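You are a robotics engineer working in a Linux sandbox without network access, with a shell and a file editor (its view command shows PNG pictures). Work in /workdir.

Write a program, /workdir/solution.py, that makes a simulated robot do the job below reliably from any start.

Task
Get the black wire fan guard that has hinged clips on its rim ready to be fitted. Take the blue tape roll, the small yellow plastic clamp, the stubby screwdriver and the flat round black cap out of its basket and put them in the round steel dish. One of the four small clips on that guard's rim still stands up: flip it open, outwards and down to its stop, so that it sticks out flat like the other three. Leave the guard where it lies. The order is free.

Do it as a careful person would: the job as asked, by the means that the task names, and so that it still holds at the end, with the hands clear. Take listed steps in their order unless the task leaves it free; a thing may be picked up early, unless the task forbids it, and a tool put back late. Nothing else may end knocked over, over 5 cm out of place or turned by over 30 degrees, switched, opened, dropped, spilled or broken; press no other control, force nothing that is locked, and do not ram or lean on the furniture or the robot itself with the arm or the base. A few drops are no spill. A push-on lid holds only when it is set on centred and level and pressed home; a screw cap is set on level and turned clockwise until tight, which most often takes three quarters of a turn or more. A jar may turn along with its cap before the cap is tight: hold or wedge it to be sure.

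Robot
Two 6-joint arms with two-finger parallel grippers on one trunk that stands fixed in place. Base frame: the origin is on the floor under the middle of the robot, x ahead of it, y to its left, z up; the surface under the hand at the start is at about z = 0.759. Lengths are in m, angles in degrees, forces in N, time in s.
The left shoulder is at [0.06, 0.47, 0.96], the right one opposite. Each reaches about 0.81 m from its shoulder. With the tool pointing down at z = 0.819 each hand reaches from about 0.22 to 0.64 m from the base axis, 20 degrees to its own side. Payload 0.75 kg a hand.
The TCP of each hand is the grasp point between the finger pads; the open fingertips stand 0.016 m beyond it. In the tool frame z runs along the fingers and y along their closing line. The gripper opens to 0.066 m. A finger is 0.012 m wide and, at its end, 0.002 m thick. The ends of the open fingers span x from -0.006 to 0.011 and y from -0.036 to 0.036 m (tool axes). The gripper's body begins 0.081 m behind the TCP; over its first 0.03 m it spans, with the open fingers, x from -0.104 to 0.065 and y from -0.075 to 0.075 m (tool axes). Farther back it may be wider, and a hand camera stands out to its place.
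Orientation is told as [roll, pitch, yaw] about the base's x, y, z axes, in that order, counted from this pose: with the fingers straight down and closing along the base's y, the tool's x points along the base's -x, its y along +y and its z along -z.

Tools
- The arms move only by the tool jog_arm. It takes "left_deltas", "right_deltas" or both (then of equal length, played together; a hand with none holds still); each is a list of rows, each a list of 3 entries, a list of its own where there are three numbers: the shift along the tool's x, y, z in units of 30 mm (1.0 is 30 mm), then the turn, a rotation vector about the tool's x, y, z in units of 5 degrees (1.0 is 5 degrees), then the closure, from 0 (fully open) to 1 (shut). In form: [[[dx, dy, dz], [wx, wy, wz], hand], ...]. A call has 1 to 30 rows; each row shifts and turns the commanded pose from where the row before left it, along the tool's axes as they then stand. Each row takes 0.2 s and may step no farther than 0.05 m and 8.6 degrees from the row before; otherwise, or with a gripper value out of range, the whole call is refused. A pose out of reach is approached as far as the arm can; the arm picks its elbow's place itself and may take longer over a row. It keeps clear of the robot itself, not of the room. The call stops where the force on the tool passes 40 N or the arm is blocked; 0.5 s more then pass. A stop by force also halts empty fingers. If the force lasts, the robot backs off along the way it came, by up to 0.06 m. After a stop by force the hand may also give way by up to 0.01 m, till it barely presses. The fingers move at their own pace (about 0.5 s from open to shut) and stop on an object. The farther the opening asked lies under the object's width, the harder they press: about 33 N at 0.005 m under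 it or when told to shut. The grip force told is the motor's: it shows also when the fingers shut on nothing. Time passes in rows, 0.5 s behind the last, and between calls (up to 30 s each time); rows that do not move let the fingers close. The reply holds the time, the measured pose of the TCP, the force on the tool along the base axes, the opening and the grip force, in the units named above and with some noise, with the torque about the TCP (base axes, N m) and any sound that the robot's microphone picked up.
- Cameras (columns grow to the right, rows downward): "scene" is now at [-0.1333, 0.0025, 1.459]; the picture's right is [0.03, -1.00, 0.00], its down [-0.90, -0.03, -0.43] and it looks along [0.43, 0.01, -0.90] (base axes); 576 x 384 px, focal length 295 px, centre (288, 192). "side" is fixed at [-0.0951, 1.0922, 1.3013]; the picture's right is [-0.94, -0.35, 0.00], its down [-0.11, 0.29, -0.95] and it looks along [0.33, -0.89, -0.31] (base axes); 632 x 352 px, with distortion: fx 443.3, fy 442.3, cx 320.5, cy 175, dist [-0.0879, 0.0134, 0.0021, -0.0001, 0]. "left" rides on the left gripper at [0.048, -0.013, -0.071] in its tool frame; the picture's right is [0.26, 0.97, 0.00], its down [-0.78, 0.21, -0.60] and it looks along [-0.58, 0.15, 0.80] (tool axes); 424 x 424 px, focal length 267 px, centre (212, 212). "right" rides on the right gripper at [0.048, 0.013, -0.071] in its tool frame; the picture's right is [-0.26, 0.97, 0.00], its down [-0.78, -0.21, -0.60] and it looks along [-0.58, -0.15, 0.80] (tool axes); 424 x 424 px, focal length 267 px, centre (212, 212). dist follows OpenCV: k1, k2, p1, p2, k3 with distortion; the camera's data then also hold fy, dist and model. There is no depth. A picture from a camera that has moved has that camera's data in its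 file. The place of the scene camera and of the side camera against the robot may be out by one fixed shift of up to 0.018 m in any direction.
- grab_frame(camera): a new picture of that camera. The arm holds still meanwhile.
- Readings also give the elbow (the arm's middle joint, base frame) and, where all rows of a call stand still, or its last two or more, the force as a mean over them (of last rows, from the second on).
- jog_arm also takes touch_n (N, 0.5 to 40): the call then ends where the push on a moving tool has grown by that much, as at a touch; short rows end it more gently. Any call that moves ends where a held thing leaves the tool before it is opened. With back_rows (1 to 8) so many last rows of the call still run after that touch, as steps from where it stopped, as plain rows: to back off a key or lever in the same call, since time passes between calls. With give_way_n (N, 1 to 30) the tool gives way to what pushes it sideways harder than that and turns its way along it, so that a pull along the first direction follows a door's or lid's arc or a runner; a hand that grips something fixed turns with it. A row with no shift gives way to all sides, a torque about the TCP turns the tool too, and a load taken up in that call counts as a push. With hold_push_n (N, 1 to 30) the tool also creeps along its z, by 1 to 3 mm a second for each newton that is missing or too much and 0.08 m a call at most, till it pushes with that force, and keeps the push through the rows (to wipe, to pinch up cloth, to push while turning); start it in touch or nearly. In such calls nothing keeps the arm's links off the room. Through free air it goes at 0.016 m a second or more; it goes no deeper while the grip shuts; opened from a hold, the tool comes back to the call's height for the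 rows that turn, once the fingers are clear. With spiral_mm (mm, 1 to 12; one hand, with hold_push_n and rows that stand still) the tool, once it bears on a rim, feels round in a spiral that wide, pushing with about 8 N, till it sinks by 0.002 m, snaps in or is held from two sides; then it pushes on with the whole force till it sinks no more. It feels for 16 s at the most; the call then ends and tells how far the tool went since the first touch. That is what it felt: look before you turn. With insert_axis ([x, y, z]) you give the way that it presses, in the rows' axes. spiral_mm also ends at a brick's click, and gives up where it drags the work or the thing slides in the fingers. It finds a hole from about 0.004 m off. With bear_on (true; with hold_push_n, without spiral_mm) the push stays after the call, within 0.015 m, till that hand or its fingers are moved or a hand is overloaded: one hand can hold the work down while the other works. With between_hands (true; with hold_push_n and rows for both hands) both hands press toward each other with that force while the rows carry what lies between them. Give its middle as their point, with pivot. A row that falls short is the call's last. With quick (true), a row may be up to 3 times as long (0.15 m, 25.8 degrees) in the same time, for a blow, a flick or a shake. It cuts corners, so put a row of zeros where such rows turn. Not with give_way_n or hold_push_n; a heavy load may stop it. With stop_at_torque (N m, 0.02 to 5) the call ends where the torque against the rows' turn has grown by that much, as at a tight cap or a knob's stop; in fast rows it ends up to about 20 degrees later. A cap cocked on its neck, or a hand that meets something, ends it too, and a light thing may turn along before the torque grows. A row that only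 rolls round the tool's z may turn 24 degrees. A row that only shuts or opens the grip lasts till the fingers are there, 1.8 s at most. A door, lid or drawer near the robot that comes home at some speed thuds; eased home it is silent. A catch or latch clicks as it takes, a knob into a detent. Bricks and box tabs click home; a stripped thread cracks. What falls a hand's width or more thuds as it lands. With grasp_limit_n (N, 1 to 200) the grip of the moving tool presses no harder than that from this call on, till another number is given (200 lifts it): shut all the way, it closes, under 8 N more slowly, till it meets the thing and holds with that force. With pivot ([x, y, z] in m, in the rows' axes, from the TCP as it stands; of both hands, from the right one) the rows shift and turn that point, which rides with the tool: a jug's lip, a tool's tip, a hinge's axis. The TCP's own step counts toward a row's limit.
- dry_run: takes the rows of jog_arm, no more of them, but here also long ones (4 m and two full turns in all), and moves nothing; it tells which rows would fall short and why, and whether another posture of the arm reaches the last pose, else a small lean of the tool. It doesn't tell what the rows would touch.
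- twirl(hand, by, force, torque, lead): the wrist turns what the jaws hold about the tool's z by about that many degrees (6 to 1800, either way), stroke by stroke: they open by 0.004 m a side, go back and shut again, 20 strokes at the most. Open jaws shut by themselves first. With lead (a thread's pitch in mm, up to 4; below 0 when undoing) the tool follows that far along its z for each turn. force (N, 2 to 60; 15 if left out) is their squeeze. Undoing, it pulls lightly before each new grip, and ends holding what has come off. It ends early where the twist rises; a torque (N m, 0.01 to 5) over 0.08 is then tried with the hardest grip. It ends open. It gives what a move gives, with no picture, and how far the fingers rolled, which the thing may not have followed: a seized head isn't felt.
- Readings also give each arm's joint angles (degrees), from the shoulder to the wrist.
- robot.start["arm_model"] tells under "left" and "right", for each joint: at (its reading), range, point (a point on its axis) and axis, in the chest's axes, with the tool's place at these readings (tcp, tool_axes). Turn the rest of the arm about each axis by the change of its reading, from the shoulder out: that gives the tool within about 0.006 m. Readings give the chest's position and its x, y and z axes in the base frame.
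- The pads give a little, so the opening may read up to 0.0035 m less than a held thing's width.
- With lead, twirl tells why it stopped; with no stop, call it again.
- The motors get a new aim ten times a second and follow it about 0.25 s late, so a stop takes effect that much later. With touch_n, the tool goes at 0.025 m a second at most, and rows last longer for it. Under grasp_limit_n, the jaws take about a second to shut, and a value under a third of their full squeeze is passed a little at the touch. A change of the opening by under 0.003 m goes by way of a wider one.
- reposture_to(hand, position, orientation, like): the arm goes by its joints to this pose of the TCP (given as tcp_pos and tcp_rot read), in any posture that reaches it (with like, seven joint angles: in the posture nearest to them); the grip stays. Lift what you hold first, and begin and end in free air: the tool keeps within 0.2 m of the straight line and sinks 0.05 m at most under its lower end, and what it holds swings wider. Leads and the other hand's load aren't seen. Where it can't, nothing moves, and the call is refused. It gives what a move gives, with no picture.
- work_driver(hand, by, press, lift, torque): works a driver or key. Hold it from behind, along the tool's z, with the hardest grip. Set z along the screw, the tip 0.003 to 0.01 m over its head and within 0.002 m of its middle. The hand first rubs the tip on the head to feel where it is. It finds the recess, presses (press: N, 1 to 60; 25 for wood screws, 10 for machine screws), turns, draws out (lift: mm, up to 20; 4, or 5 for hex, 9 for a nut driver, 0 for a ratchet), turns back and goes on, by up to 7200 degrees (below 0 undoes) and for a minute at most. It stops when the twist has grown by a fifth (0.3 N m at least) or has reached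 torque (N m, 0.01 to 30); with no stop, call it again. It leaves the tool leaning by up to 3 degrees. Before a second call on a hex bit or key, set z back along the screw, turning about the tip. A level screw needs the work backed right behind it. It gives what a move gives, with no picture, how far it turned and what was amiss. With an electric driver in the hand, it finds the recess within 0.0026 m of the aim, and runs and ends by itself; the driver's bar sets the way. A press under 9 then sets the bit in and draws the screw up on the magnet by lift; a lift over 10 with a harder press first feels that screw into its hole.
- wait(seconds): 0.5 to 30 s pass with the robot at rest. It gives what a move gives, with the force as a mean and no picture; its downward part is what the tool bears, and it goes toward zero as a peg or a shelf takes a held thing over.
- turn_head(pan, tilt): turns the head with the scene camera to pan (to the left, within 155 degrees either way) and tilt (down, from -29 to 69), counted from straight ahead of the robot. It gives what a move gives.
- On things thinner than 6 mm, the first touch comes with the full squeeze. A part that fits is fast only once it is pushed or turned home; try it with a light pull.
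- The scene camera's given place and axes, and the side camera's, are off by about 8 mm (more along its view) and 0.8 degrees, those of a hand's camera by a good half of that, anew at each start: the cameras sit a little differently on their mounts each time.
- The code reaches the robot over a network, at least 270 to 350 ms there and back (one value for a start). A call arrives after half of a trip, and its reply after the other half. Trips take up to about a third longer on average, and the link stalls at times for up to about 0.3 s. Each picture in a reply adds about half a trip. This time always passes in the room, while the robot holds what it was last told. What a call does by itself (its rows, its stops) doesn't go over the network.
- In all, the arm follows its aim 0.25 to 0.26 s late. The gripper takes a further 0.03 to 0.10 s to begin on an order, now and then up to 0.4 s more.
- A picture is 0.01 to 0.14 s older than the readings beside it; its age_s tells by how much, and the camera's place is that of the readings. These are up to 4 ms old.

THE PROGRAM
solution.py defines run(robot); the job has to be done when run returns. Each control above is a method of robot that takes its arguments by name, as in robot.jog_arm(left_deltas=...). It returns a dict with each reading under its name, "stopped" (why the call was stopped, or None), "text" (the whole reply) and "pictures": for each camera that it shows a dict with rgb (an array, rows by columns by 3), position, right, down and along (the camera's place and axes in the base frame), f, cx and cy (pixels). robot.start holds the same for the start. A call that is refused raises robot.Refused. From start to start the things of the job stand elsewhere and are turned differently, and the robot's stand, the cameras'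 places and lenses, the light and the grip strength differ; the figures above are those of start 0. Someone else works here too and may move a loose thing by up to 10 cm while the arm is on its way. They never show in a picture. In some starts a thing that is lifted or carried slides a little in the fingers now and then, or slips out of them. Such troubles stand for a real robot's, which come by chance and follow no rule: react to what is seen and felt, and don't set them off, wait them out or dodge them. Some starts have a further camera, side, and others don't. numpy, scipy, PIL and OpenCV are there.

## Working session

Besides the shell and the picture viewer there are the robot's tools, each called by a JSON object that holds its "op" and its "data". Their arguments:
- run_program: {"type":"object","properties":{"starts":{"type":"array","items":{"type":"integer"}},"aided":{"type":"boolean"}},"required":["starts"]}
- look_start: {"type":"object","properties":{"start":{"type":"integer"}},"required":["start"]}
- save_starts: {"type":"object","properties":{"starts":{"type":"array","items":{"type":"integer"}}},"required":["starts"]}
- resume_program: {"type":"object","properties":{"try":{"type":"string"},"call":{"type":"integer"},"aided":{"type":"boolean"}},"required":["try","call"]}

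Start 0 reads:
time_s: 0.0
left_tcp_pos: [0.3627, 0.3708, 1.1127]
left_tcp_rot: [0.1, 0.4, 0.0]
left_ft_force: [0.4, -0.4, 0.8]
left_moment: [0.03, 0.02, 0.0]
left_finger_gap: 0.066
left_finger_force: 0.0
left_joint angles: [18.1, -6.8, 0.0, 87.6, 0.0, 99.6, 18.1]
left_elbow: [0.0829, 0.463, 1.2649]
right_tcp_pos: [0.3507, -0.0511, 1.0221]
right_tcp_rot: [-0.7, 0.4, 0.1]
right_ft_force: [0.0, 1.0, 0.8]
right_moment: [0.01, 0.02, 0.0]
right_finger_gap: 0.066
right_finger_force: 0.0
right_joint angles: [55.2, 33.7, 0.0, 47.6, 0.0, 99.5, 55.1]
right_elbow: [0.1831, -0.2929, 1.1769]
chest position: [-0.0001, -0.0, 0.9599]
chest axes: [[1.0, 0.0, 0.0], [0.0, 1.0, 0.0], [0.0, 0.0, 1.0]]
head pan, tilt: [1.9, 64.4]
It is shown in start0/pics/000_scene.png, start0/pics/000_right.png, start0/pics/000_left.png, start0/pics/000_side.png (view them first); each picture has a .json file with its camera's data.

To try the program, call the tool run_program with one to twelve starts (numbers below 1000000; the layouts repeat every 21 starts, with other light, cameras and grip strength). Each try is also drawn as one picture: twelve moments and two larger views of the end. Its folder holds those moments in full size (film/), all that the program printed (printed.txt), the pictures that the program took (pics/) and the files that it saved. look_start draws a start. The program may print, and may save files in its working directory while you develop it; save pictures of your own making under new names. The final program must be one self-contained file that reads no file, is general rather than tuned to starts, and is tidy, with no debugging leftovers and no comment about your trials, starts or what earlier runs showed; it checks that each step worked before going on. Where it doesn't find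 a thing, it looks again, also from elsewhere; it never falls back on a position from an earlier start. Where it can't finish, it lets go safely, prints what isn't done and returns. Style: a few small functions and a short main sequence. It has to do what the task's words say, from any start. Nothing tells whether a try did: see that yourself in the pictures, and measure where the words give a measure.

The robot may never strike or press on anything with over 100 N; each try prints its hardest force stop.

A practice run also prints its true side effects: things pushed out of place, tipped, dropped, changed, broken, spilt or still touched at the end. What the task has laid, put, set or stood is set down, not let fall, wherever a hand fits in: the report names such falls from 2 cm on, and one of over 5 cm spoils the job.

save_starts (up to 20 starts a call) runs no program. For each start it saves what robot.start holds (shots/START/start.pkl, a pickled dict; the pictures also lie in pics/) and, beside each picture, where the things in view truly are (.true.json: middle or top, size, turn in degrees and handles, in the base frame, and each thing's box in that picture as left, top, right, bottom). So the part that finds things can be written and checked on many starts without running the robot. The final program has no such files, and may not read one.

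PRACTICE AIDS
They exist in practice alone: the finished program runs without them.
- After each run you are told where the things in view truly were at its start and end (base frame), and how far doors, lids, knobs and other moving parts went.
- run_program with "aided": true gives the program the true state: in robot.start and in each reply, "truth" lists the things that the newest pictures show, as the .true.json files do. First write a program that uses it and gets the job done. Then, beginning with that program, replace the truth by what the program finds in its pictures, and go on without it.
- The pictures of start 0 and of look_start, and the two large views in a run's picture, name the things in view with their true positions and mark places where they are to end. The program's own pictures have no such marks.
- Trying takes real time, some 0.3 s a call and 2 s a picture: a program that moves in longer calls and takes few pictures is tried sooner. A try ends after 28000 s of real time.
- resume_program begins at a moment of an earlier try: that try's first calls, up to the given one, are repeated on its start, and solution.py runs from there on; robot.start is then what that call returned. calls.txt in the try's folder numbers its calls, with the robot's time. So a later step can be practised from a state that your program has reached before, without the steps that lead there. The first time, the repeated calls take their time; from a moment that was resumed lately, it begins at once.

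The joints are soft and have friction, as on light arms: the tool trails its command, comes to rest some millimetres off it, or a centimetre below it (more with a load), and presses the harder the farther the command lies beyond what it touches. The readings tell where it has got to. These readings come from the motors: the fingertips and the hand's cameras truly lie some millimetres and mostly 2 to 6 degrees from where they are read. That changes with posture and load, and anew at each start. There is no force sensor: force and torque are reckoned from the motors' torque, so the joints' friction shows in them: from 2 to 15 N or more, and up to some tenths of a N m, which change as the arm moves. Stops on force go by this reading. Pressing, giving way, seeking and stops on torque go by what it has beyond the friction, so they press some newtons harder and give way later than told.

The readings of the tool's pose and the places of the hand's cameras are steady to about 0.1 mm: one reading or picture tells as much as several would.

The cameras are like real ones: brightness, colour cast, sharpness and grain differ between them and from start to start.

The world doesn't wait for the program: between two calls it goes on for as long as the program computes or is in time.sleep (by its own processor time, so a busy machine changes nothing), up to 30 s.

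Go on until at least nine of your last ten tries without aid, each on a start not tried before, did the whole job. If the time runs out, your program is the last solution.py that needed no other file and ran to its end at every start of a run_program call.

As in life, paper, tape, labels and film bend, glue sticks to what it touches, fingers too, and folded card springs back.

```bash
cd /workdir; ls -laR . | head -50; cat start0/pics/*.json; nproc; free -g; python3 -c "import cv2, numpy, scipy; print(cv2.__version__, numpy.__version__, scipy.__version__)"; pip list 2>/dev/null
```

```text
.:
total 16
drwxr-xr-x  4 agent agent 4096 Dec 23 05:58 .
drwxr-xr-x 22 root  root  4096 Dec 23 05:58 ..
drwxr-xr-x  2 agent agent 4096 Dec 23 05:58 pics
drwxr-xr-x  3 agent agent 4096 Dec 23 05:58 start0

./pics:
total 8
drwxr-xr-x 2 agent agent 4096 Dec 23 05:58 .
drwxr-xr-x 4 agent agent 4096 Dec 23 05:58 ..

./start0:
total 12
drwxr-xr-x 3 agent agent 4096 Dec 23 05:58 .
drwxr-xr-x 4 agent agent 4096 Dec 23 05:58 ..
drwxr-xr-x 2 agent agent 4096 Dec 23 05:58 pics

./start0/pics:
total 1180
drwxr-xr-x 2 agent agent   4096 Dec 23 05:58 .
drwxr-xr-x 3 agent agent   4096 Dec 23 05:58 ..
-rw-r--r-- 1 agent agent    198 Jan  1  1970 000_left.json
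-rw-r--r-- 1 agent agent 258912 Jan  1  1970 000_left.png
-rw-r--r-- 1 agent agent    199 Jan  1  1970 000_right.json
-rw-r--r-- 1 agent agent 290026 Jan  1  1970 000_right.png
-rw-r--r-- 1 agent agent    198 Jan  1  1970 000_scene.json
-rw-r--r-- 1 agent agent 324064 Jan  1  1970 000_scene.png
-rw-r--r-- 1 agent agent    279 Jan  1  1970 000_side.json
-rw-r--r-- 1 agent agent 302870 Jan  1  1970 000_side.png
{"position": [0.3154, 0.3585, 1.1849], "right": [-0.2565, 0.9665, 0.0043], "down": [0.7803, 0.2045, 0.5909], "along": [0.5702, 0.1549, -0.8067], "f": 266.6, "cx": 212.0, "cy": 212.0, "age_s": 0.047}{"position": [0.3027, -0.0376, 1.0933], "right": [0.2538, 0.9671, -0.0129], "down": [0.7807, -0.197, 0.5931], "along": [0.571, -0.1605, -0.8051], "f": 266.6, "cx": 212.0, "cy": 212.0, "age_s": 0.031}{"position": [-0.1333, 0.0025, 1.459], "right": [0.0337, -0.9994, 0.0], "down": [-0.9013, -0.0304, -0.4321], "along": [0.4318, 0.0145, -0.9018], "f": 295.4, "cx": 288.0, "cy": 192.0, "age_s": 0.046}{"position": [-0.0951, 1.0922, 1.3013], "right": [-0.9376, -0.3477, 0.0], "down": [-0.1084, 0.2924, -0.9501], "along": [0.3304, -0.8909, -0.3118], "f": 443.3, "cx": 320.5, "cy": 175.0, "fy": 442.3, "dist": [-0.0879, 0.0134, 0.0021, -0.0001, 0], "model": "radial", "age_s": 0.048}2
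               total        used        free      shared  buff/cache   available
Mem:               3           0           3           0           0           3
Swap:              0           0           0
4.12.0 2.3.5 1.16.1
```

View /workdir/start0/pics/000_scene.png

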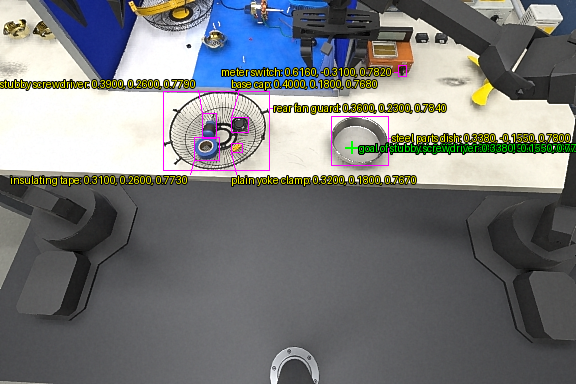

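View /workdir/start0/pics/000_right.png

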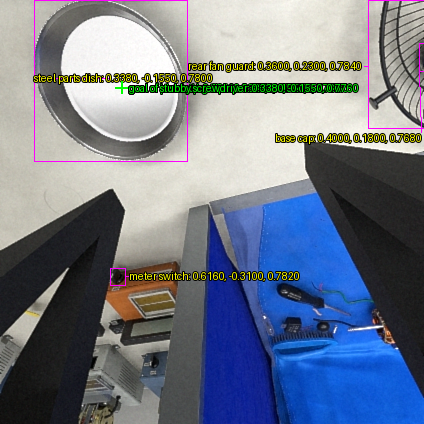

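View /workdir/start0/pics/000_left.png

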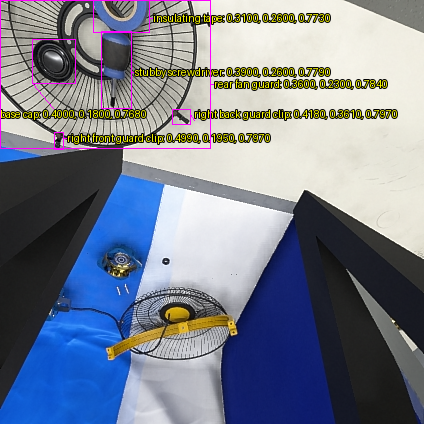

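View /workdir/start0/pics/000_side.png

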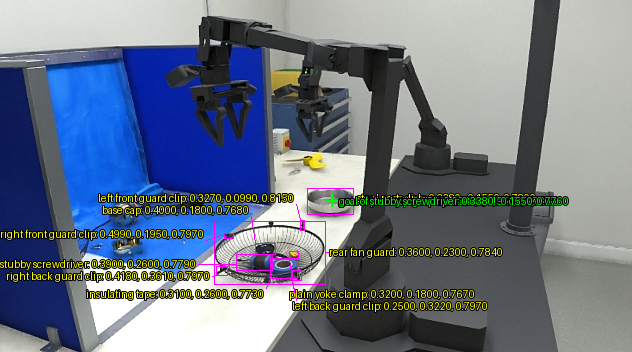

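{"op": "save_starts", "data": {"starts": [0,1,2,3,4,5,6,7,8,9,10,11,12,13,14,15,16,17,18,19]}}

```text
shots/0: start.pkl, pics/000_scene.true.json, pics/000_right.true.json, pics/000_left.true.json, pics/000_side.true.json
shots/1: start.pkl, pics/000_scene.true.json, pics/000_right.true.json, pics/000_left.true.json, pics/000_side.true.json
shots/2: start.pkl, pics/000_scene.true.json, pics/000_right.true.json, pics/000_left.true.json, pics/000_side.true.json
shots/3: start.pkl, pics/000_scene.true.json, pics/000_right.true.json, pics/000_left.true.json, pics/000_side.true.json
shots/4: start.pkl, pics/000_scene.true.json, pics/000_right.true.json, pics/000_left.true.json, pics/000_side.true.json
shots/5: start.pkl, pics/000_scene.true.json, pics/000_right.true.json, pics/000_left.true.json, pics/000_side.true.json
shots/6: start.pkl, pics/000_scene.true.json, pics/000_right.true.json, pics/000_left.true.json, pics/000_side.true.json
shots/7: start.pkl, pics/000_scene.true.json, pics/000_right.true.json, pics/000_left.true.json, pics/000_side.true.json
shots/8: start.pkl, pics/000_scene.true.json, pics/000_right.true.json, pics/000_left.true.json, pics/000_side.true.json
shots/9: start.pkl, pics/000_scene.true.json, pics/000_right.true.json, pics/000_left.true.json, pics/000_side.true.json
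shots/10: start.pkl, pics/000_scene.true.json, pics/000_right.true.json, pics/000_left.true.json, pics/000_side.true.json
shots/11: start.pkl, pics/000_scene.true.json, pics/000_right.true.json, pics/000_left.true.json, pics/000_side.true.json
shots/12: start.pkl, pics/000_scene.true.json, pics/000_right.true.json, pics/000_left.true.json, pics/000_side.true.json
shots/13: start.pkl, pics/000_scene.true.json, pics/000_right.true.json, pics/000_left.true.json, pics/000_side.true.json
shots/14: start.pkl, pics/000_scene.true.json, pics/000_right.true.json, pics/000_left.true.json, pics/000_side.true.json
shots/15: start.pkl, pics/000_scene.true.json, pics/000_right.true.json, pics/000_left.true.json, pics/000_side.true.json
shots/16: start.pkl, pics/000_scene.true.json, pics/000_right.true.json, pics/000_left.true.json, pics/000_side.true.json
shots/17: start.pkl, pics/000_scene.true.json, pics/000_right.true.json, pics/000_left.true.json, pics/000_side.true.json
shots/18: start.pkl, pics/000_scene.true.json, pics/000_right.true.json, pics/000_left.true.json, pics/000_side.true.json
shots/19: start.pkl, pics/000_scene.true.json, pics/000_right.true.json, pics/000_left.true.json, pics/000_side.true.json
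```

```bash
cd /workdir; ls shots/0 shots/0/pics; cat shots/0/pics/000_scene.true.json; echo; cat shots/0/pics/000_side.true.json; echo; python3 -c "
import pickle, numpy as np
d=pickle.load(open('shots/0/start.pkl','rb'))
for k,v in d.items():
    if k=='pictures':
        for c,p in v.items(): print(c,{a:(b.shape if a=='rgb' else b) for a,b in p.items()})
    else: print(k,repr(v))
"
```

```text
shots/0:
pics
start.pkl

shots/0/pics:
000_left.json
000_left.png
000_left.true.json
000_right.json
000_right.png
000_right.true.json
000_scene.json
000_scene.png
000_scene.true.json
000_side.json
000_side.png
000_side.true.json
{"time_s": 0.0, "things": [{"name": "base cap", "centre": [0.4, 0.18, 0.768], "size": [0.05, 0.049, 0.008], "yaw": -90.0, "tilt": 2, "foot_top_z": [0.763, 0.773], "box": [231, 117, 248, 132]}, {"name": "steel parts dish", "centre": [0.338, -0.155, 0.78], "size": [0.15, 0.146, 0.042], "yaw": -89.0, "tilt": 0, "foot_top_z": [0.759, 0.801], "box": [331, 116, 388, 165]}, {"name": "plain yoke clamp", "centre": [0.32, 0.18, 0.767], "size": [0.027, 0.014, 0.007], "yaw": -45.0, "tilt": 3, "foot_top_z": [0.763, 0.771], "box": [231, 143, 242, 152]}, {"name": "insulating tape", "centre": [0.31, 0.26, 0.773], "size": [0.062, 0.062, 0.019], "yaw": -90.0, "tilt": 2, "foot_top_z": [0.763, 0.784], "box": [194, 137, 219, 160]}, {"name": "stubby screwdriver", "centre": [0.39, 0.26, 0.779], "size": [0.095, 0.036, 0.033], "yaw": 0.0, "tilt": 0, "foot_top_z": [0.763, 0.796], "handles": [[0.364, 0.26, 0.779]], "box": [202, 113, 216, 138]}, {"name": "left front guard clip", "centre": [0.327, 0.099, 0.815], "handles": [[0.327, 0.098, 0.822]], "moves": "turns", "axis": [0.97, -0.24, 0.0], "pivot": [0.329, 0.104, 0.802], "now": 0.0, "shut_open": [0.0, 90.0]}, {"name": "right back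 guard clip", "centre": [0.418, 0.361, 0.797], "handles": [[0.421, 0.367, 0.796]], "moves": "turns", "axis": [-0.91, 0.41, 0.0], "pivot": [0.413, 0.349, 0.802], "now": 90.0, "shut_open": [0.0, 90.0]}, {"name": "left back guard clip", "centre": [0.25, 0.322, 0.797], "handles": [[0.245, 0.326, 0.796]], "moves": "turns", "axis": [-0.64, -0.77, 0.0], "pivot": [0.26, 0.314, 0.802], "now": 90.0, "shut_open": [0.0, 90.0]}, {"name": "right front guard clip", "centre": [0.499, 0.195, 0.797], "handles": [[0.506, 0.194, 0.796]], "moves": "turns", "axis": [0.24, 0.97, 0.0], "pivot": [0.486, 0.199, 0.802], "now": 90.0, "shut_open": [0.0, 90.0]}, {"name": "rear fan guard", "centre": [0.36, 0.23, 0.784], "size": [0.267, 0.277, 0.05], "yaw": 0.0, "tilt": 0, "foot_top_z": [0.759, 0.809], "box": [163, 91, 269, 170]}, {"name": "meter switch", "centre": [0.616, -0.31, 0.782], "handles": [[0.611, -0.31, 0.781]], "moves": "turns", "axis": [1.0, 0.0, 0.0], "pivot": [0.625, -0.31, 0.781], "now": 0.0, "shut_open": [0.0, 90.0], "box": [398, 65, 406, 76]}]}
{"time_s": 0.0, "things": [{"name": "base cap", "centre": [0.4, 0.18, 0.768], "size": [0.05, 0.049, 0.008], "yaw": -90.0, "tilt": 2, "foot_top_z": [0.763, 0.773], "box": [255, 243, 275, 254]}, {"name": "steel parts dish", "centre": [0.338, -0.155, 0.78], "size": [0.15, 0.146, 0.042], "yaw": -89.0, "tilt": 0, "foot_top_z": [0.759, 0.801], "box": [307, 188, 353, 214]}, {"name": "plain yoke clamp", "centre": [0.32, 0.18, 0.767], "size": [0.027, 0.014, 0.007], "yaw": -45.0, "tilt": 3, "foot_top_z": [0.763, 0.771], "box": [289, 251, 298, 259]}, {"name": "insulating tape", "centre": [0.31, 0.26, 0.773], "size": [0.062, 0.062, 0.019], "yaw": -90.0, "tilt": 2, "foot_top_z": [0.763, 0.784], "box": [270, 258, 297, 278]}, {"name": "stubby screwdriver", "centre":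 [0.39, 0.26, 0.779], "size": [0.095, 0.036, 0.033], "yaw": 0.0, "tilt": 0, "foot_top_z": [0.763, 0.796], "handles": [[0.364, 0.26, 0.779]], "box": [236, 254, 272, 270]}, {"name": "left front guard clip", "centre": [0.327, 0.099, 0.815], "handles": [[0.327, 0.098, 0.822]], "moves": "turns", "axis": [0.97, -0.24, 0.0], "pivot": [0.329, 0.104, 0.802], "now": 0.0, "shut_open": [0.0, 90.0], "box": [300, 220, 304, 230]}, {"name": "right back guard clip", "centre": [0.418, 0.361, 0.797], "handles": [[0.421, 0.367, 0.796]], "moves": "turns", "axis": [-0.91, 0.41, 0.0], "pivot": [0.413, 0.349, 0.802], "now": 90.0, "shut_open": [0.0, 90.0], "box": [216, 266, 227, 275]}, {"name": "left back guard clip", "centre": [0.25, 0.322, 0.797], "handles": [[0.245, 0.326, 0.796]], "moves": "turns", "axis": [-0.64, -0.77, 0.0], "pivot": [0.26, 0.314, 0.802], "now": 90.0, "shut_open": [0.0, 90.0], "box": [292, 270, 301, 280]}, {"name": "right front guard clip", "centre": [0.499, 0.195, 0.797], "handles": [[0.506, 0.194, 0.796]], "moves": "turns", "axis": [0.24, 0.97, 0.0], "pivot": [0.486, 0.199, 0.802], "now": 90.0, "shut_open": [0.0, 90.0], "box": [224, 233, 233, 238]}, {"name": "rear fan guard", "centre": [0.36, 0.23, 0.784], "size": [0.267, 0.277, 0.05], "yaw": 0.0, "tilt": 0, "foot_top_z": [0.759, 0.809], "box": [214, 221, 325, 284]}, {"name": "meter switch", "centre": [0.616, -0.31, 0.782], "handles": [[0.611, -0.31, 0.781]], "moves": "turns", "axis": [1.0, 0.0, 0.0], "pivot": [0.625, -0.31, 0.781], "now": 0.0, "shut_open": [0.0, 90.0]}]}
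stopped None
text 'time_s: 0.0\nleft_tcp_pos: [0.3627, 0.3708, 1.1127]\nleft_tcp_rot: [0.1, 0.4, 0.0]\nleft_ft_force: [0.4, -0.4, 0.8]\nleft_moment: [0.03, 0.02, 0.0]\nleft_finger_gap: 0.066\nleft_finger_force: 0.0\nleft_joint angles: [18.1, -6.8, 0.0, 87.6, 0.0, 99.6, 18.1]\nleft_elbow: [0.0829, 0.463, 1.2649]\nright_tcp_pos: [0.3507, -0.0511, 1.0221]\nright_tcp_rot: [-0.7, 0.4, 0.1]\nright_ft_force: [0.0, 1.0, 0.8]\nright_moment: [0.01, 0.02, 0.0]\nright_finger_gap: 0.066\nright_finger_force: 0.0\nright_joint angles: [55.2, 33.7, 0.0, 47.6, 0.0, 99.5, 55.1]\nright_elbow: [0.1831, -0.2929, 1.1769]\nchest position: [-0.0001, -0.0, 0.9599]\nchest axes: [[1.0, 0.0, 0.0], [0.0, 1.0, 0.0], [0.0, 0.0, 1.0]]\nhead pan, tilt: [1.9, 64.4]'
time_s 0.0
left_tcp_pos [0.3627, 0.3708, 1.1127]
left_tcp_rot [0.1, 0.4, 0.0]
left_ft_force [0.4, -0.4, 0.8]
left_moment [0.03, 0.02, 0.0]
left_finger_gap 0.066
left_finger_force 0.0
left_joint angles [18.1, -6.8, 0.0, 87.6, 0.0, 99.6, 18.1]
left_elbow [0.0829, 0.463, 1.2649]
right_tcp_pos [0.3507, -0.0511, 1.0221]
right_tcp_rot [-0.7, 0.4, 0.1]
right_ft_force [0.0, 1.0, 0.8]
right_moment [0.01, 0.02, 0.0]
right_finger_gap 0.066
right_finger_force 0.0
right_joint angles [55.2, 33.7, 0.0, 47.6, 0.0, 99.5, 55.1]
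right_elbow [0.1831, -0.2929, 1.1769]
chest position [-0.0001, -0.0, 0.9599]
chest axes [[1.0, 0.0, 0.0], [0.0, 1.0, 0.0], [0.0, 0.0, 1.0]]
head pan, tilt [1.9, 64.4]
scene {'position': array([-0.1333,  0.0025,  1.459 ]), 'right': array([ 0.0337, -0.9994,  0.    ]), 'down': array([-0.9013, -0.0304, -0.4321]), 'along': array([ 0.4318,  0.0145, -0.9018]), 'f': 295.4, 'cx': 288.0, 'cy': 192.0, 'age_s': 0.046, 'rgb': (384, 576, 3)}
right {'position': array([ 0.3027, -0.0376,  1.0933]), 'right': array([ 0.2538,  0.9671, -0.0129]), 'down': array([ 0.7807, -0.197 ,  0.5931]), 'along': array([ 0.571 , -0.1605, -0.8051]), 'f': 266.6, 'cx': 212.0, 'cy': 212.0, 'age_s': 0.031, 'rgb': (424, 424, 3)}
left {'position': array([0.3154, 0.3585, 1.1849]), 'right': array([-0.2565,  0.9665,  0.0043]), 'down': array([0.7803, 0.2045, 0.5909]), 'along': array([ 0.5702,  0.1549, -0.8067]), 'f': 266.6, 'cx': 212.0, 'cy': 212.0, 'age_s': 0.047, 'rgb': (424, 424, 3)}
side {'position': array([-0.0951,  1.0922,  1.3013]), 'right': array([-0.9376, -0.3477,  0.    ]), 'down': array([-0.1084,  0.2924, -0.9501]), 'along': array([ 0.3304, -0.8909, -0.3118]), 'f': 443.3, 'cx': 320.5, 'cy': 175.0, 'fy': 442.3, 'dist': array([-0.0879,  0.0134,  0.0021, -0.0001,  0.    ]), 'model': 'radial', 'age_s': 0.048, 'rgb': (352, 632, 3)}
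arm_model {'left': {'at': [18.14, -6.75, 0.0, 87.64, 0.04, 99.61, 18.11], 'range': [[-175.0, 175.0], [-104.0, 70.0], [0.0, 0.0], [2.0, 178.0], [-175.0, 175.0], [-105.0, 126.0], [-175.0, 175.0]], 'point': [[0.06, 0.47, -0.048], [0.06, 0.47, 0.0], [0.06, 0.47, 0.0], [0.0827, 0.4626, 0.3049], [0.2703, 0.4011, 0.3366], [0.3642, 0.3703, 0.3524], [0.3633, 0.3706, 0.2477]], 'axis': [[0.0, 0.0, -1.0], [0.3114, 0.9503, 0.0], [0.0, 0.0, 0.0], [0.3114, 0.9503, 0.0], [-0.9383, 0.3074, -0.1584], [0.3115, 0.9503, -0.0006], [0.0084, -0.0021, 1.0]], 'slides': [False, False, False, False, False, False, False], 'tcp': [0.3625, 0.3708, 0.1527], 'tool_axes': [[-1.0, -0.0002, 0.0076], [-0.0002, 1.0, 0.0021], [-0.0076, 0.0021, -1.0]]}, 'right': {'at': [55.25, 33.69, 0.0, 47.64, 0.0, 99.49, 55.1], 'range': [[-175.0, 175.0], [-104.0, 70.0], [0.0, 0.0], [2.0, 178.0], [-175.0, 175.0], [-105.0, 126.0], [-175.0, 175.0]], 'point': [[0.06, -0.47, -0.0481], [0.06, -0.47, 0.0], [0.06, -0.47, 0.0], [0.1831, -0.2926, 0.2166], [0.2958, -0.1301, 0.2467], [0.3522, -0.0489, 0.2618], [0.3513, -0.0501, 0.1571]], 'axis': [[0.0, 0.0, 1.0], [-0.8216, 0.57, 0.0], [0.0, 0.0, 0.0], [-0.8216, 0.57, 0.0], [0.5635, 0.8122, 0.1507], [-0.8216, 0.57, 0.0001], [-0.0082, -0.0118, -0.9999]], 'slides': [False, False, False, False, False, False, False], 'tcp': [0.3506, -0.0512, 0.0621], 'tool_axes': [[-1.0, -0.0017, 0.0075], [-0.0018, 0.9999, -0.0117], [-0.0074, -0.0118, -0.9999]]}}
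```

{"op": "save_starts", "data": {"starts": [20,21,22,23,24,25,26,27,28,29,30,31,32,33,34,35,36,37,38,39]}}

```text
shots/20: start.pkl, pics/000_scene.true.json, pics/000_right.true.json, pics/000_left.true.json, pics/000_side.true.json
shots/21: start.pkl, pics/000_scene.true.json, pics/000_right.true.json, pics/000_left.true.json, pics/000_side.true.json
shots/22: start.pkl, pics/000_scene.true.json, pics/000_right.true.json, pics/000_left.true.json, pics/000_side.true.json
shots/23: start.pkl, pics/000_scene.true.json, pics/000_right.true.json, pics/000_left.true.json, pics/000_side.true.json
shots/24: start.pkl, pics/000_scene.true.json, pics/000_right.true.json, pics/000_left.true.json, pics/000_side.true.json
shots/25: start.pkl, pics/000_scene.true.json, pics/000_right.true.json, pics/000_left.true.json, pics/000_side.true.json
shots/26: start.pkl, pics/000_scene.true.json, pics/000_right.true.json, pics/000_left.true.json, pics/000_side.true.json
shots/27: start.pkl, pics/000_scene.true.json, pics/000_right.true.json, pics/000_left.true.json, pics/000_side.true.json
shots/28: start.pkl, pics/000_scene.true.json, pics/000_right.true.json, pics/000_left.true.json, pics/000_side.true.json
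shots/29: start.pkl, pics/000_scene.true.json, pics/000_right.true.json, pics/000_left.true.json, pics/000_side.true.json
shots/30: start.pkl, pics/000_scene.true.json, pics/000_right.true.json, pics/000_left.true.json, pics/000_side.true.json
shots/31: start.pkl, pics/000_scene.true.json, pics/000_right.true.json, pics/000_left.true.json, pics/000_side.true.json
shots/32: start.pkl, pics/000_scene.true.json, pics/000_right.true.json, pics/000_left.true.json, pics/000_side.true.json
shots/33: start.pkl, pics/000_scene.true.json, pics/000_right.true.json, pics/000_left.true.json, pics/000_side.true.json
shots/34: start.pkl, pics/000_scene.true.json, pics/000_right.true.json, pics/000_left.true.json, pics/000_side.true.json
shots/35: start.pkl, pics/000_scene.true.json, pics/000_right.true.json, pics/000_left.true.json, pics/000_side.true.json
shots/36: start.pkl, pics/000_scene.true.json, pics/000_right.true.json, pics/000_left.true.json, pics/000_side.true.json
shots/37: start.pkl, pics/000_scene.true.json, pics/000_right.true.json, pics/000_left.true.json, pics/000_side.true.json
shots/38: start.pkl, pics/000_scene.true.json, pics/000_right.true.json, pics/000_left.true.json, pics/000_side.true.json
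shots/39: start.pkl, pics/000_scene.true.json, pics/000_right.true.json, pics/000_left.true.json, pics/000_side.true.json
```

```bash
cd /workdir; mkdir -p tools; cat > tools/common.py <<'E'
import pickle, json, glob, numpy as np, cv2
def load(s):
    return pickle.load(open(f'/workdir/shots/{s}/start.pkl','rb'))
def truth(s):
    T={}
    for f in glob.glob(f'/workdir/shots/{s}/pics/*.true.json'):
        for t in json.load(open(f))['things']: T.setdefault(t['name'],t)
    return T
E
python3 - <<'E'
import sys; sys.path.insert(0,'tools')
from common import *
for s in range(40):
    d=load(s);T=truth(s)
    g=T['rear fan guard']
    print(s,'L',d['left_tcp_pos'],d['left_tcp_rot'],'R',d['right_tcp_pos'],d['right_tcp_rot'],'head',d['head pan, tilt'],list(d['pictures']), d['chest position'])
    print('   guard',g['centre'],g['yaw'],g['foot_top_z'],'dish',T['steel parts dish']['centre'],T['steel parts dish']['size'])
    for n in ['base cap','plain yoke clamp','insulating tape','stubby screwdriver']:
        t=T.get(n)
        if t: print('     ',n,np.round(np.array(t['centre'])-g['centre'],3),t['size'],t['yaw'],t['tilt'],t['foot_top_z'])
    for n,t in T.items():
        if 'clip' in n and t['now']<80: print('     ',n,t['pivot'],t['now'],round(np.degrees(np.arctan2(t['pivot'][1]-g['centre'][1],t['pivot'][0]-g['centre'][0]))))
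    if s==21: break
E
```

```text
0 L [0.3627, 0.3708, 1.1127] [0.1, 0.4, 0.0] R [0.3507, -0.0511, 1.0221] [-0.7, 0.4, 0.1] head [1.9, 64.4] ['scene', 'right', 'left', 'side'] [-0.0001, -0.0, 0.9599]
   guard [0.36, 0.23, 0.784] 0.0 [0.759, 0.809] dish [0.338, -0.155, 0.78] [0.15, 0.146, 0.042]
      base cap [ 0.04  -0.05  -0.016] [0.05, 0.049, 0.008] -90.0 2 [0.763, 0.773]
      plain yoke clamp [-0.04  -0.05  -0.017] [0.027, 0.014, 0.007] -45.0 3 [0.763, 0.771]
      insulating tape [-0.05   0.03  -0.011] [0.062, 0.062, 0.019] -90.0 2 [0.763, 0.784]
      stubby screwdriver [ 0.03   0.03  -0.005] [0.095, 0.036, 0.033] 0.0 0 [0.763, 0.796]
      left front guard clip [0.329, 0.104, 0.802] 0.0 -104
1 L [0.4413, 0.3025, 1.0241] [0.3, 0.6, 0.0] R [0.3498, -0.0545, 1.0147] [-0.6, 0.5, 0.1] head [-10.3, 50.8] ['scene', 'right', 'left', 'side'] [-0.0001, 0.0001, 0.9599]
   guard [0.41, 0.18, 0.784] 0.0 [0.759, 0.809] dish [0.38, -0.127, 0.78] [0.15, 0.146, 0.042]
      base cap [ 0.04  -0.05  -0.016] [0.05, 0.049, 0.008] -90.0 2 [0.763, 0.773]
      plain yoke clamp [-0.04  -0.05  -0.017] [0.027, 0.014, 0.007] -45.0 3 [0.763, 0.771]
      insulating tape [-0.05   0.03  -0.011] [0.062, 0.062, 0.019] -90.0 2 [0.763, 0.784]
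      stubby screwdriver [ 0.03   0.03  -0.005] [0.095, 0.036, 0.033] 0.0 0 [0.763, 0.796]
      left front guard clip [0.379, 0.054, 0.802] 0.0 -104
2 L [0.3527, 0.2245, 1.0238] [0.3, 0.5, 0.0] R [0.344, -0.0833, 1.0229] [-0.6, 0.4, 0.1] head [-0.6, 49.2] ['scene', 'right', 'left', 'side'] [0.0001, 0.0, 0.96]
   guard [0.41, 0.18, 0.784] 0.0 [0.759, 0.809] dish [0.461, -0.11, 0.78] [0.15, 0.146, 0.042]
      base cap [ 0.04  -0.05  -0.016] [0.05, 0.049, 0.008] -90.0 2 [0.763, 0.773]
      plain yoke clamp [-0.04  -0.05  -0.017] [0.027, 0.014, 0.007] -45.0 3 [0.763, 0.771]
      insulating tape [-0.05   0.03  -0.011] [0.062, 0.062, 0.019] -90.0 2 [0.763, 0.784]
      stubby screwdriver [ 0.03   0.03  -0.005] [0.095, 0.036, 0.033] 0.0 0 [0.763, 0.796]
      left front guard clip [0.379, 0.054, 0.802] 0.0 -104
3 L [0.3542, 0.2223, 1.0605] [0.3, 0.5, -0.1] R [0.3488, -0.0588, 0.9854] [-0.7, 0.4, 0.1] head [0.2, 64.0] ['scene', 'right', 'left', 'side'] [-0.0001, -0.0, 0.9601]
   guard [0.41, 0.18, 0.784] 0.0 [0.759, 0.809] dish [0.417, -0.213, 0.78] [0.15, 0.146, 0.042]
      base cap [ 0.04  -0.05  -0.016] [0.05, 0.049, 0.008] -90.0 2 [0.763, 0.773]
      plain yoke clamp [-0.04  -0.05  -0.017] [0.027, 0.014, 0.007] -45.0 3 [0.763, 0.771]
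      insulating tape [-0.05   0.03  -0.011] [0.062, 0.062, 0.019] -90.0 2 [0.763, 0.784]
      stubby screwdriver [ 0.03   0.03  -0.005] [0.095, 0.036, 0.033] 0.0 0 [0.763, 0.796]
      left front guard clip [0.379, 0.054, 0.802] 0.0 -104
4 L [0.3688, 0.4169, 1.0286] [0.2, 0.5, -0.1] R [0.2875, -0.039, 1.0462] [-0.7, 0.4, 0.0] head [0.3, 49.0] ['scene', 'right', 'left', 'side'] [-0.0001, -0.0, 0.9601]
   guard [0.36, 0.23, 0.784] 0.0 [0.759, 0.809] dish [0.29, -0.135, 0.78] [0.15, 0.146, 0.042]
      base cap [ 0.04  -0.05  -0.016] [0.05, 0.049, 0.008] -90.0 2 [0.763, 0.773]
      plain yoke clamp [-0.04  -0.05  -0.017] [0.027, 0.014, 0.007] -45.0 3 [0.763, 0.771]
      insulating tape [-0.05   0.03  -0.011] [0.062, 0.062, 0.019] -90.0 2 [0.763, 0.784]
      stubby screwdriver [ 0.03   0.03  -0.005] [0.095, 0.036, 0.033] 0.0 0 [0.763, 0.796]
      left front guard clip [0.329, 0.104, 0.802] 0.0 -104
5 L [0.3457, 0.2351, 1.0178] [0.4, 0.5, -0.1] R [0.2893, -0.0241, 1.0497] [-0.7, 0.3, 0.1] head [-0.1, 59.0] ['scene', 'right', 'left', 'side'] [-0.0002, 0.0001, 0.9601]
   guard [0.36, 0.18, 0.784] 0.0 [0.759, 0.809] dish [0.425, -0.105, 0.78] [0.15, 0.146, 0.042]
      base cap [ 0.04  -0.05  -0.016] [0.05, 0.049, 0.008] -90.0 2 [0.763, 0.773]
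      plain yoke clamp [-0.04  -0.05  -0.017] [0.027, 0.014, 0.007] -45.0 3 [0.763, 0.771]
      insulating tape [-0.05   0.03  -0.011] [0.062, 0.062, 0.019] -90.0 2 [0.763, 0.784]
      stubby screwdriver [ 0.03   0.03  -0.005] [0.095, 0.036, 0.033] 0.0 0 [0.763, 0.796]
      left front guard clip [0.329, 0.054, 0.802] 0.0 -104
6 L [0.3537, 0.0091, 0.9849] [0.7, 0.5, -0.1] R [0.2907, -0.3013, 1.1002] [-0.2, 0.2, 0.0] head [-24.0, 55.4] ['scene', 'right', 'left', 'side'] [-0.0, 0.0002, 0.9601]
   guard [0.36, -0.07, 0.784] 0.0 [0.759, 0.809] dish [0.401, -0.419, 0.78] [0.15, 0.146, 0.042]
      base cap [ 0.04  -0.05  -0.016] [0.05, 0.049, 0.008] -90.0 2 [0.763, 0.773]
      plain yoke clamp [-0.04  -0.05  -0.017] [0.027, 0.014, 0.007] -45.0 3 [0.763, 0.771]
      insulating tape [-0.05   0.03  -0.011] [0.062, 0.062, 0.019] -90.0 2 [0.763, 0.784]
      stubby screwdriver [ 0.03   0.03  -0.005] [0.095, 0.036, 0.033] 0.0 0 [0.763, 0.796]
      left front guard clip [0.329, -0.196, 0.802] 0.0 -104
7 L [0.3017, 0.1859, 1.085] [0.4, 0.5, 0.0] R [0.3438, -0.0847, 1.0413] [-0.7, 0.4, 0.0] head [1.9, 47.4] ['scene', 'right', 'left', 'side'] [-0.0001, -0.0, 0.9599]
   guard [0.36, 0.18, 0.784] 0.0 [0.759, 0.809] dish [0.343, -0.149, 0.78] [0.15, 0.146, 0.042]
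      base cap [ 0.04  -0.05  -0.016] [0.05, 0.049, 0.008] -90.0 2 [0.763, 0.773]
      plain yoke clamp [-0.04  -0.05  -0.017] [0.027, 0.014, 0.007] -45.0 3 [0.763, 0.771]
      insulating tape [-0.05   0.03  -0.011] [0.062, 0.062, 0.019] -90.0 2 [0.763, 0.784]
      stubby screwdriver [ 0.03   0.03  -0.005] [0.095, 0.036, 0.033] 0.0 0 [0.763, 0.796]
      left front guard clip [0.329, 0.054, 0.802] 0.0 -104
8 L [0.3133, 0.1658, 1.1031] [0.6, 0.4, -0.1] R [0.3349, -0.1158, 1.0508] [-0.6, 0.4, 0.0] head [12.1, 62.6] ['scene', 'right', 'left', 'side'] [-0.0, 0.0002, 0.96]
   guard [0.36, 0.13, 0.784] 0.0 [0.759, 0.809] dish [0.374, -0.123, 0.78] [0.15, 0.146, 0.042]
      base cap [ 0.04  -0.05  -0.016] [0.05, 0.049, 0.008] -90.0 2 [0.763, 0.773]
      plain yoke clamp [-0.04  -0.05  -0.017] [0.027, 0.014, 0.007] -45.0 3 [0.763, 0.771]
      insulating tape [-0.05   0.03  -0.011] [0.062, 0.062, 0.019] -90.0 2 [0.763, 0.784]
      stubby screwdriver [ 0.03   0.03  -0.005] [0.095, 0.036, 0.033] 0.0 0 [0.763, 0.796]
      left front guard clip [0.329, 0.004, 0.802] 0.0 -104
9 L [0.4223, 0.3502, 1.0556] [0.3, 0.7, 0.0] R [0.2849, -0.0542, 1.0508] [-0.7, 0.4, 0.0] head [18.9, 56.3] ['scene', 'right', 'left', 'side'] [-0.0, 0.0, 0.96]
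   guard [0.41, 0.18, 0.784] 0.0 [0.759, 0.809] dish [0.471, -0.093, 0.78] [0.15, 0.146, 0.042]
      base cap [ 0.04  -0.05  -0.016] [0.05, 0.049, 0.008] -90.0 2 [0.763, 0.773]
      plain yoke clamp [-0.04  -0.05  -0.017] [0.027, 0.014, 0.007] -45.0 3 [0.763, 0.771]
      insulating tape [-0.05   0.03  -0.011] [0.062, 0.062, 0.019] -90.0 2 [0.763, 0.784]
      stubby screwdriver [ 0.03   0.03  -0.005] [0.095, 0.036, 0.033] 0.0 0 [0.763, 0.796]
      left front guard clip [0.379, 0.054, 0.802] 0.0 -104
10 L [0.3337, 0.2531, 1.1158] [0.4, 0.4, 0.0] R [0.2865, -0.0429, 1.0463] [-0.7, 0.4, 0.1] head [-4.2, 60.2] ['scene', 'right', 'left', 'side'] [0.0, 0.0001, 0.96]
   guard [0.41, 0.18, 0.784] 0.0 [0.759, 0.809] dish [0.379, -0.132, 0.78] [0.15, 0.146, 0.042]
      base cap [ 0.04  -0.05  -0.016] [0.05, 0.049, 0.008] -90.0 2 [0.763, 0.773]
      plain yoke clamp [-0.04  -0.05  -0.017] [0.027, 0.014, 0.007] -45.0 3 [0.763, 0.771]
      insulating tape [-0.05   0.03  -0.011] [0.062, 0.062, 0.019] -90.0 2 [0.763, 0.784]
      stubby screwdriver [ 0.03   0.03  -0.005] [0.095, 0.036, 0.033] 0.0 0 [0.763, 0.796]
      left front guard clip [0.379, 0.054, 0.802] 0.0 -104
11 L [0.3569, 0.2676, 1.0624] [0.4, 0.5, -0.1] R [0.3427, -0.0895, 1.0445] [-0.6, 0.5, 0.1] head [-5.3, 54.4] ['scene', 'right', 'left', 'side'] [-0.0001, -0.0, 0.96]
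   guard [0.41, 0.18, 0.784] 0.0 [0.759, 0.809] dish [0.458, -0.091, 0.78] [0.15, 0.146, 0.042]
      base cap [ 0.04  -0.05  -0.016] [0.05, 0.049, 0.008] -90.0 2 [0.763, 0.773]
      plain yoke clamp [-0.04  -0.05  -0.017] [0.027, 0.014, 0.007] -45.0 3 [0.763, 0.771]
      insulating tape [-0.05   0.03  -0.011] [0.062, 0.062, 0.019] -90.0 2 [0.763, 0.784]
      stubby screwdriver [ 0.03   0.03  -0.005] [0.095, 0.036, 0.033] 0.0 0 [0.763, 0.796]
      left front guard clip [0.379, 0.054, 0.802] 0.0 -104
12 L [0.3891, 0.3395, 1.0343] [0.2, 0.5, -0.1] R [0.3491, -0.0561, 0.986] [-0.7, 0.4, 0.1] head [5.0, 45.4] ['scene', 'right', 'left', 'side'] [-0.0, 0.0001, 0.9602]
   guard [0.41, 0.23, 0.784] 0.0 [0.759, 0.809] dish [0.48, -0.035, 0.78] [0.15, 0.146, 0.042]
      base cap [ 0.04  -0.05  -0.016] [0.05, 0.049, 0.008] -90.0 2 [0.763, 0.773]
      plain yoke clamp [-0.04  -0.05  -0.017] [0.027, 0.014, 0.007] -45.0 3 [0.763, 0.771]
      insulating tape [-0.05   0.03  -0.011] [0.062, 0.062, 0.019] -90.0 2 [0.763, 0.784]
      stubby screwdriver [ 0.03   0.03  -0.005] [0.095, 0.036, 0.033] 0.0 0 [0.763, 0.796]
      left front guard clip [0.379, 0.104, 0.802] 0.0 -104
13 L [0.3166, 0.2739, 1.0923] [0.3, 0.4, -0.1] R [0.2888, -0.0259, 1.064] [-0.7, 0.3, 0.1] head [9.6, 46.5] ['scene', 'right', 'left', 'side'] [-0.0003, -0.0, 0.96]
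   guard [0.36, 0.23, 0.784] 0.0 [0.759, 0.809] dish [0.429, -0.068, 0.78] [0.15, 0.146, 0.042]
      base cap [ 0.04  -0.05  -0.016] [0.05, 0.049, 0.008] -90.0 2 [0.763, 0.773]
      plain yoke clamp [-0.04  -0.05  -0.017] [0.027, 0.014, 0.007] -45.0 3 [0.763, 0.771]
      insulating tape [-0.05   0.03  -0.011] [0.062, 0.062, 0.019] -90.0 2 [0.763, 0.784]
      stubby screwdriver [ 0.03   0.03  -0.005] [0.095, 0.036, 0.033] 0.0 0 [0.763, 0.796]
      left front guard clip [0.329, 0.104, 0.802] 0.0 -104
14 L [0.3404, 0.2438, 1.0804] [0.2, 0.5, 0.0] R [0.2877, -0.0341, 1.0617] [-0.6, 0.5, 0.2] head [11.9, 42.9] ['scene', 'right', 'left', 'side'] [0.0002, -0.0001, 0.9599]
   guard [0.41, 0.18, 0.784] 0.0 [0.759, 0.809] dish [0.424, -0.14, 0.78] [0.15, 0.146, 0.042]
      base cap [ 0.04  -0.05  -0.016] [0.05, 0.049, 0.008] -90.0 2 [0.763, 0.773]
      plain yoke clamp [-0.04  -0.05  -0.017] [0.027, 0.014, 0.007] -45.0 3 [0.763, 0.771]
      insulating tape [-0.05   0.03  -0.011] [0.062, 0.062, 0.019] -90.0 2 [0.763, 0.784]
      stubby screwdriver [ 0.03   0.03  -0.005] [0.095, 0.036, 0.033] 0.0 0 [0.763, 0.796]
      left front guard clip [0.379, 0.054, 0.802] 0.0 -104
15 L [0.2982, 0.1921, 1.1015] [0.5, 0.4, 0.0] R [0.3514, -0.0394, 0.9851] [-0.8, 0.4, 0.1] head [-15.8, 52.5] ['scene', 'right', 'left', 'side'] [0.0, 0.0, 0.96]
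   guard [0.41, 0.18, 0.784] 0.0 [0.759, 0.809] dish [0.431, -0.13, 0.78] [0.15, 0.146, 0.042]
      base cap [ 0.04  -0.05  -0.016] [0.05, 0.049, 0.008] -90.0 2 [0.763, 0.773]
      plain yoke clamp [-0.04  -0.05  -0.017] [0.027, 0.014, 0.007] -45.0 3 [0.763, 0.771]
      insulating tape [-0.05   0.03  -0.011] [0.062, 0.062, 0.019] -90.0 2 [0.763, 0.784]
      stubby screwdriver [ 0.03   0.03  -0.005] [0.095, 0.036, 0.033] 0.0 0 [0.763, 0.796]
      left front guard clip [0.379, 0.054, 0.802] 0.0 -104
16 L [0.3518, 0.2267, 1.0826] [0.4, 0.5, 0.0] R [0.3506, -0.0464, 0.9857] [-0.7, 0.4, 0.1] head [-16.9, 44.8] ['scene', 'right', 'left', 'side'] [-0.0, 0.0002, 0.9601]
   guard [0.41, 0.18, 0.784] 0.0 [0.759, 0.809] dish [0.393, -0.161, 0.78] [0.15, 0.146, 0.042]
      base cap [ 0.04  -0.05  -0.016] [0.05, 0.049, 0.008] -90.0 2 [0.763, 0.773]
      plain yoke clamp [-0.04  -0.05  -0.017] [0.027, 0.014, 0.007] -45.0 3 [0.763, 0.771]
      insulating tape [-0.05   0.03  -0.011] [0.062, 0.062, 0.019] -90.0 2 [0.763, 0.784]
      stubby screwdriver [ 0.03   0.03  -0.005] [0.095, 0.036, 0.033] 0.0 0 [0.763, 0.796]
      left front guard clip [0.379, 0.054, 0.802] 0.0 -104
17 L [0.3848, 0.3658, 1.0311] [0.1, 0.6, -0.1] R [0.352, -0.0382, 1.007] [-0.7, 0.4, 0.1] head [15.8, 53.0] ['scene', 'right', 'left', 'side'] [0.0001, -0.0002, 0.9601]
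   guard [0.36, 0.23, 0.784] 0.0 [0.759, 0.809] dish [0.411, -0.115, 0.78] [0.15, 0.146, 0.042]
      base cap [ 0.04  -0.05  -0.016] [0.05, 0.049, 0.008] -90.0 2 [0.763, 0.773]
      plain yoke clamp [-0.04  -0.05  -0.017] [0.027, 0.014, 0.007] -45.0 3 [0.763, 0.771]
      insulating tape [-0.05   0.03  -0.011] [0.062, 0.062, 0.019] -90.0 2 [0.763, 0.784]
      stubby screwdriver [ 0.03   0.03  -0.005] [0.095, 0.036, 0.033] 0.0 0 [0.763, 0.796]
      left front guard clip [0.329, 0.104, 0.802] 0.0 -104
18 L [0.3575, 0.2176, 1.0444] [0.5, 0.5, 0.0] R [0.2739, -0.095, 1.0697] [-0.6, 0.3, 0.1] head [-6.0, 48.1] ['scene', 'right', 'left', 'side'] [-0.0, 0.0002, 0.9602]
   guard [0.41, 0.13, 0.784] 0.0 [0.759, 0.809] dish [0.358, -0.114, 0.78] [0.15, 0.146, 0.042]
      base cap [ 0.04  -0.05  -0.016] [0.05, 0.049, 0.008] -90.0 2 [0.763, 0.773]
      plain yoke clamp [-0.04  -0.05  -0.017] [0.027, 0.014, 0.007] -45.0 3 [0.763, 0.771]
      insulating tape [-0.05   0.03  -0.011] [0.062, 0.062, 0.019] -90.0 2 [0.763, 0.784]
      stubby screwdriver [ 0.03   0.03  -0.005] [0.095, 0.036, 0.033] 0.0 0 [0.763, 0.796]
      left front guard clip [0.379, 0.004, 0.802] 0.0 -104
19 L [0.3801, 0.2402, 1.0468] [0.3, 0.6, 0.0] R [0.2808, -0.0717, 1.0501] [-0.5, 0.4, 0.0] head [3.5, 60.8] ['scene', 'right', 'left', 'side'] [0.0, 0.0001, 0.9599]
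   guard [0.41, 0.18, 0.784] 0.0 [0.759, 0.809] dish [0.353, -0.182, 0.78] [0.15, 0.146, 0.042]
      base cap [ 0.04  -0.05  -0.016] [0.05, 0.049, 0.008] -90.0 2 [0.763, 0.773]
      plain yoke clamp [-0.04  -0.05  -0.017] [0.027, 0.014, 0.007] -45.0 3 [0.763, 0.771]
      insulating tape [-0.05   0.03  -0.011] [0.062, 0.062, 0.019] -90.0 2 [0.763, 0.784]
      stubby screwdriver [ 0.03   0.03  -0.005] [0.095, 0.036, 0.033] 0.0 0 [0.763, 0.796]
      left front guard clip [0.379, 0.054, 0.802] 0.0 -104
20 L [0.4277, 0.3297, 1.0392] [0.4, 0.6, -0.1] R [0.2885, -0.0268, 1.0526] [-0.6, 0.5, 0.2] head [23.3, 59.4] ['scene', 'right', 'left', 'side'] [0.0001, -0.0001, 0.96]
   guard [0.41, 0.23, 0.784] 0.0 [0.759, 0.809] dish [0.39, -0.05, 0.78] [0.15, 0.146, 0.042]
      base cap [ 0.04  -0.05  -0.016] [0.05, 0.049, 0.008] -90.0 2 [0.763, 0.773]
      plain yoke clamp [-0.04  -0.05  -0.017] [0.027, 0.014, 0.007] -45.0 3 [0.763, 0.771]
      insulating tape [-0.05   0.03  -0.011] [0.062, 0.062, 0.019] -90.0 2 [0.763, 0.784]
      stubby screwdriver [ 0.03   0.03  -0.005] [0.095, 0.036, 0.033] 0.0 0 [0.763, 0.796]
      left front guard clip [0.379, 0.104, 0.802] 0.0 -104
21 L [0.326, 0.3295, 1.0766] [0.2, 0.4, 0.0] R [0.3531, -0.0271, 0.9855] [-0.7, 0.4, 0.1] head [-10.7, 59.9] ['scene', 'right', 'left', 'side'] [-0.0, 0.0, 0.9601]
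   guard [0.36, 0.23, 0.784] 0.0 [0.759, 0.809] dish [0.338, -0.155, 0.78] [0.15, 0.146, 0.042]
      base cap [ 0.04  -0.05  -0.016] [0.05, 0.049, 0.008] -90.0 2 [0.763, 0.773]
      plain yoke clamp [-0.04  -0.05  -0.017] [0.027, 0.014, 0.007] -45.0 3 [0.763, 0.771]
      insulating tape [-0.05   0.03  -0.011] [0.062, 0.062, 0.019] -90.0 2 [0.763, 0.784]
      stubby screwdriver [ 0.03   0.03  -0.005] [0.095, 0.036, 0.033] 0.0 0 [0.763, 0.796]
      left front guard clip [0.329, 0.104, 0.802] 0.0 -104
```

```bash
cd /workdir; python3 - <<'E'
import sys; sys.path.insert(0,'tools')
from common import *
for k in range(2):
    ims=[]
    for s in range(k*12,k*12+12):
        im=load(s)['pictures']['scene']['rgb'][:, :, ::-1].copy()
        cv2.putText(im,str(s),(5,370),0,1,(0,255,255),2)
        ims.append(im)
    cv2.imwrite(f'/tmp/m{k}.png',np.vstack([np.hstack(ims[i*3:i*3+3]) for i in range(4)]))
E
```

```text
(no output)
```

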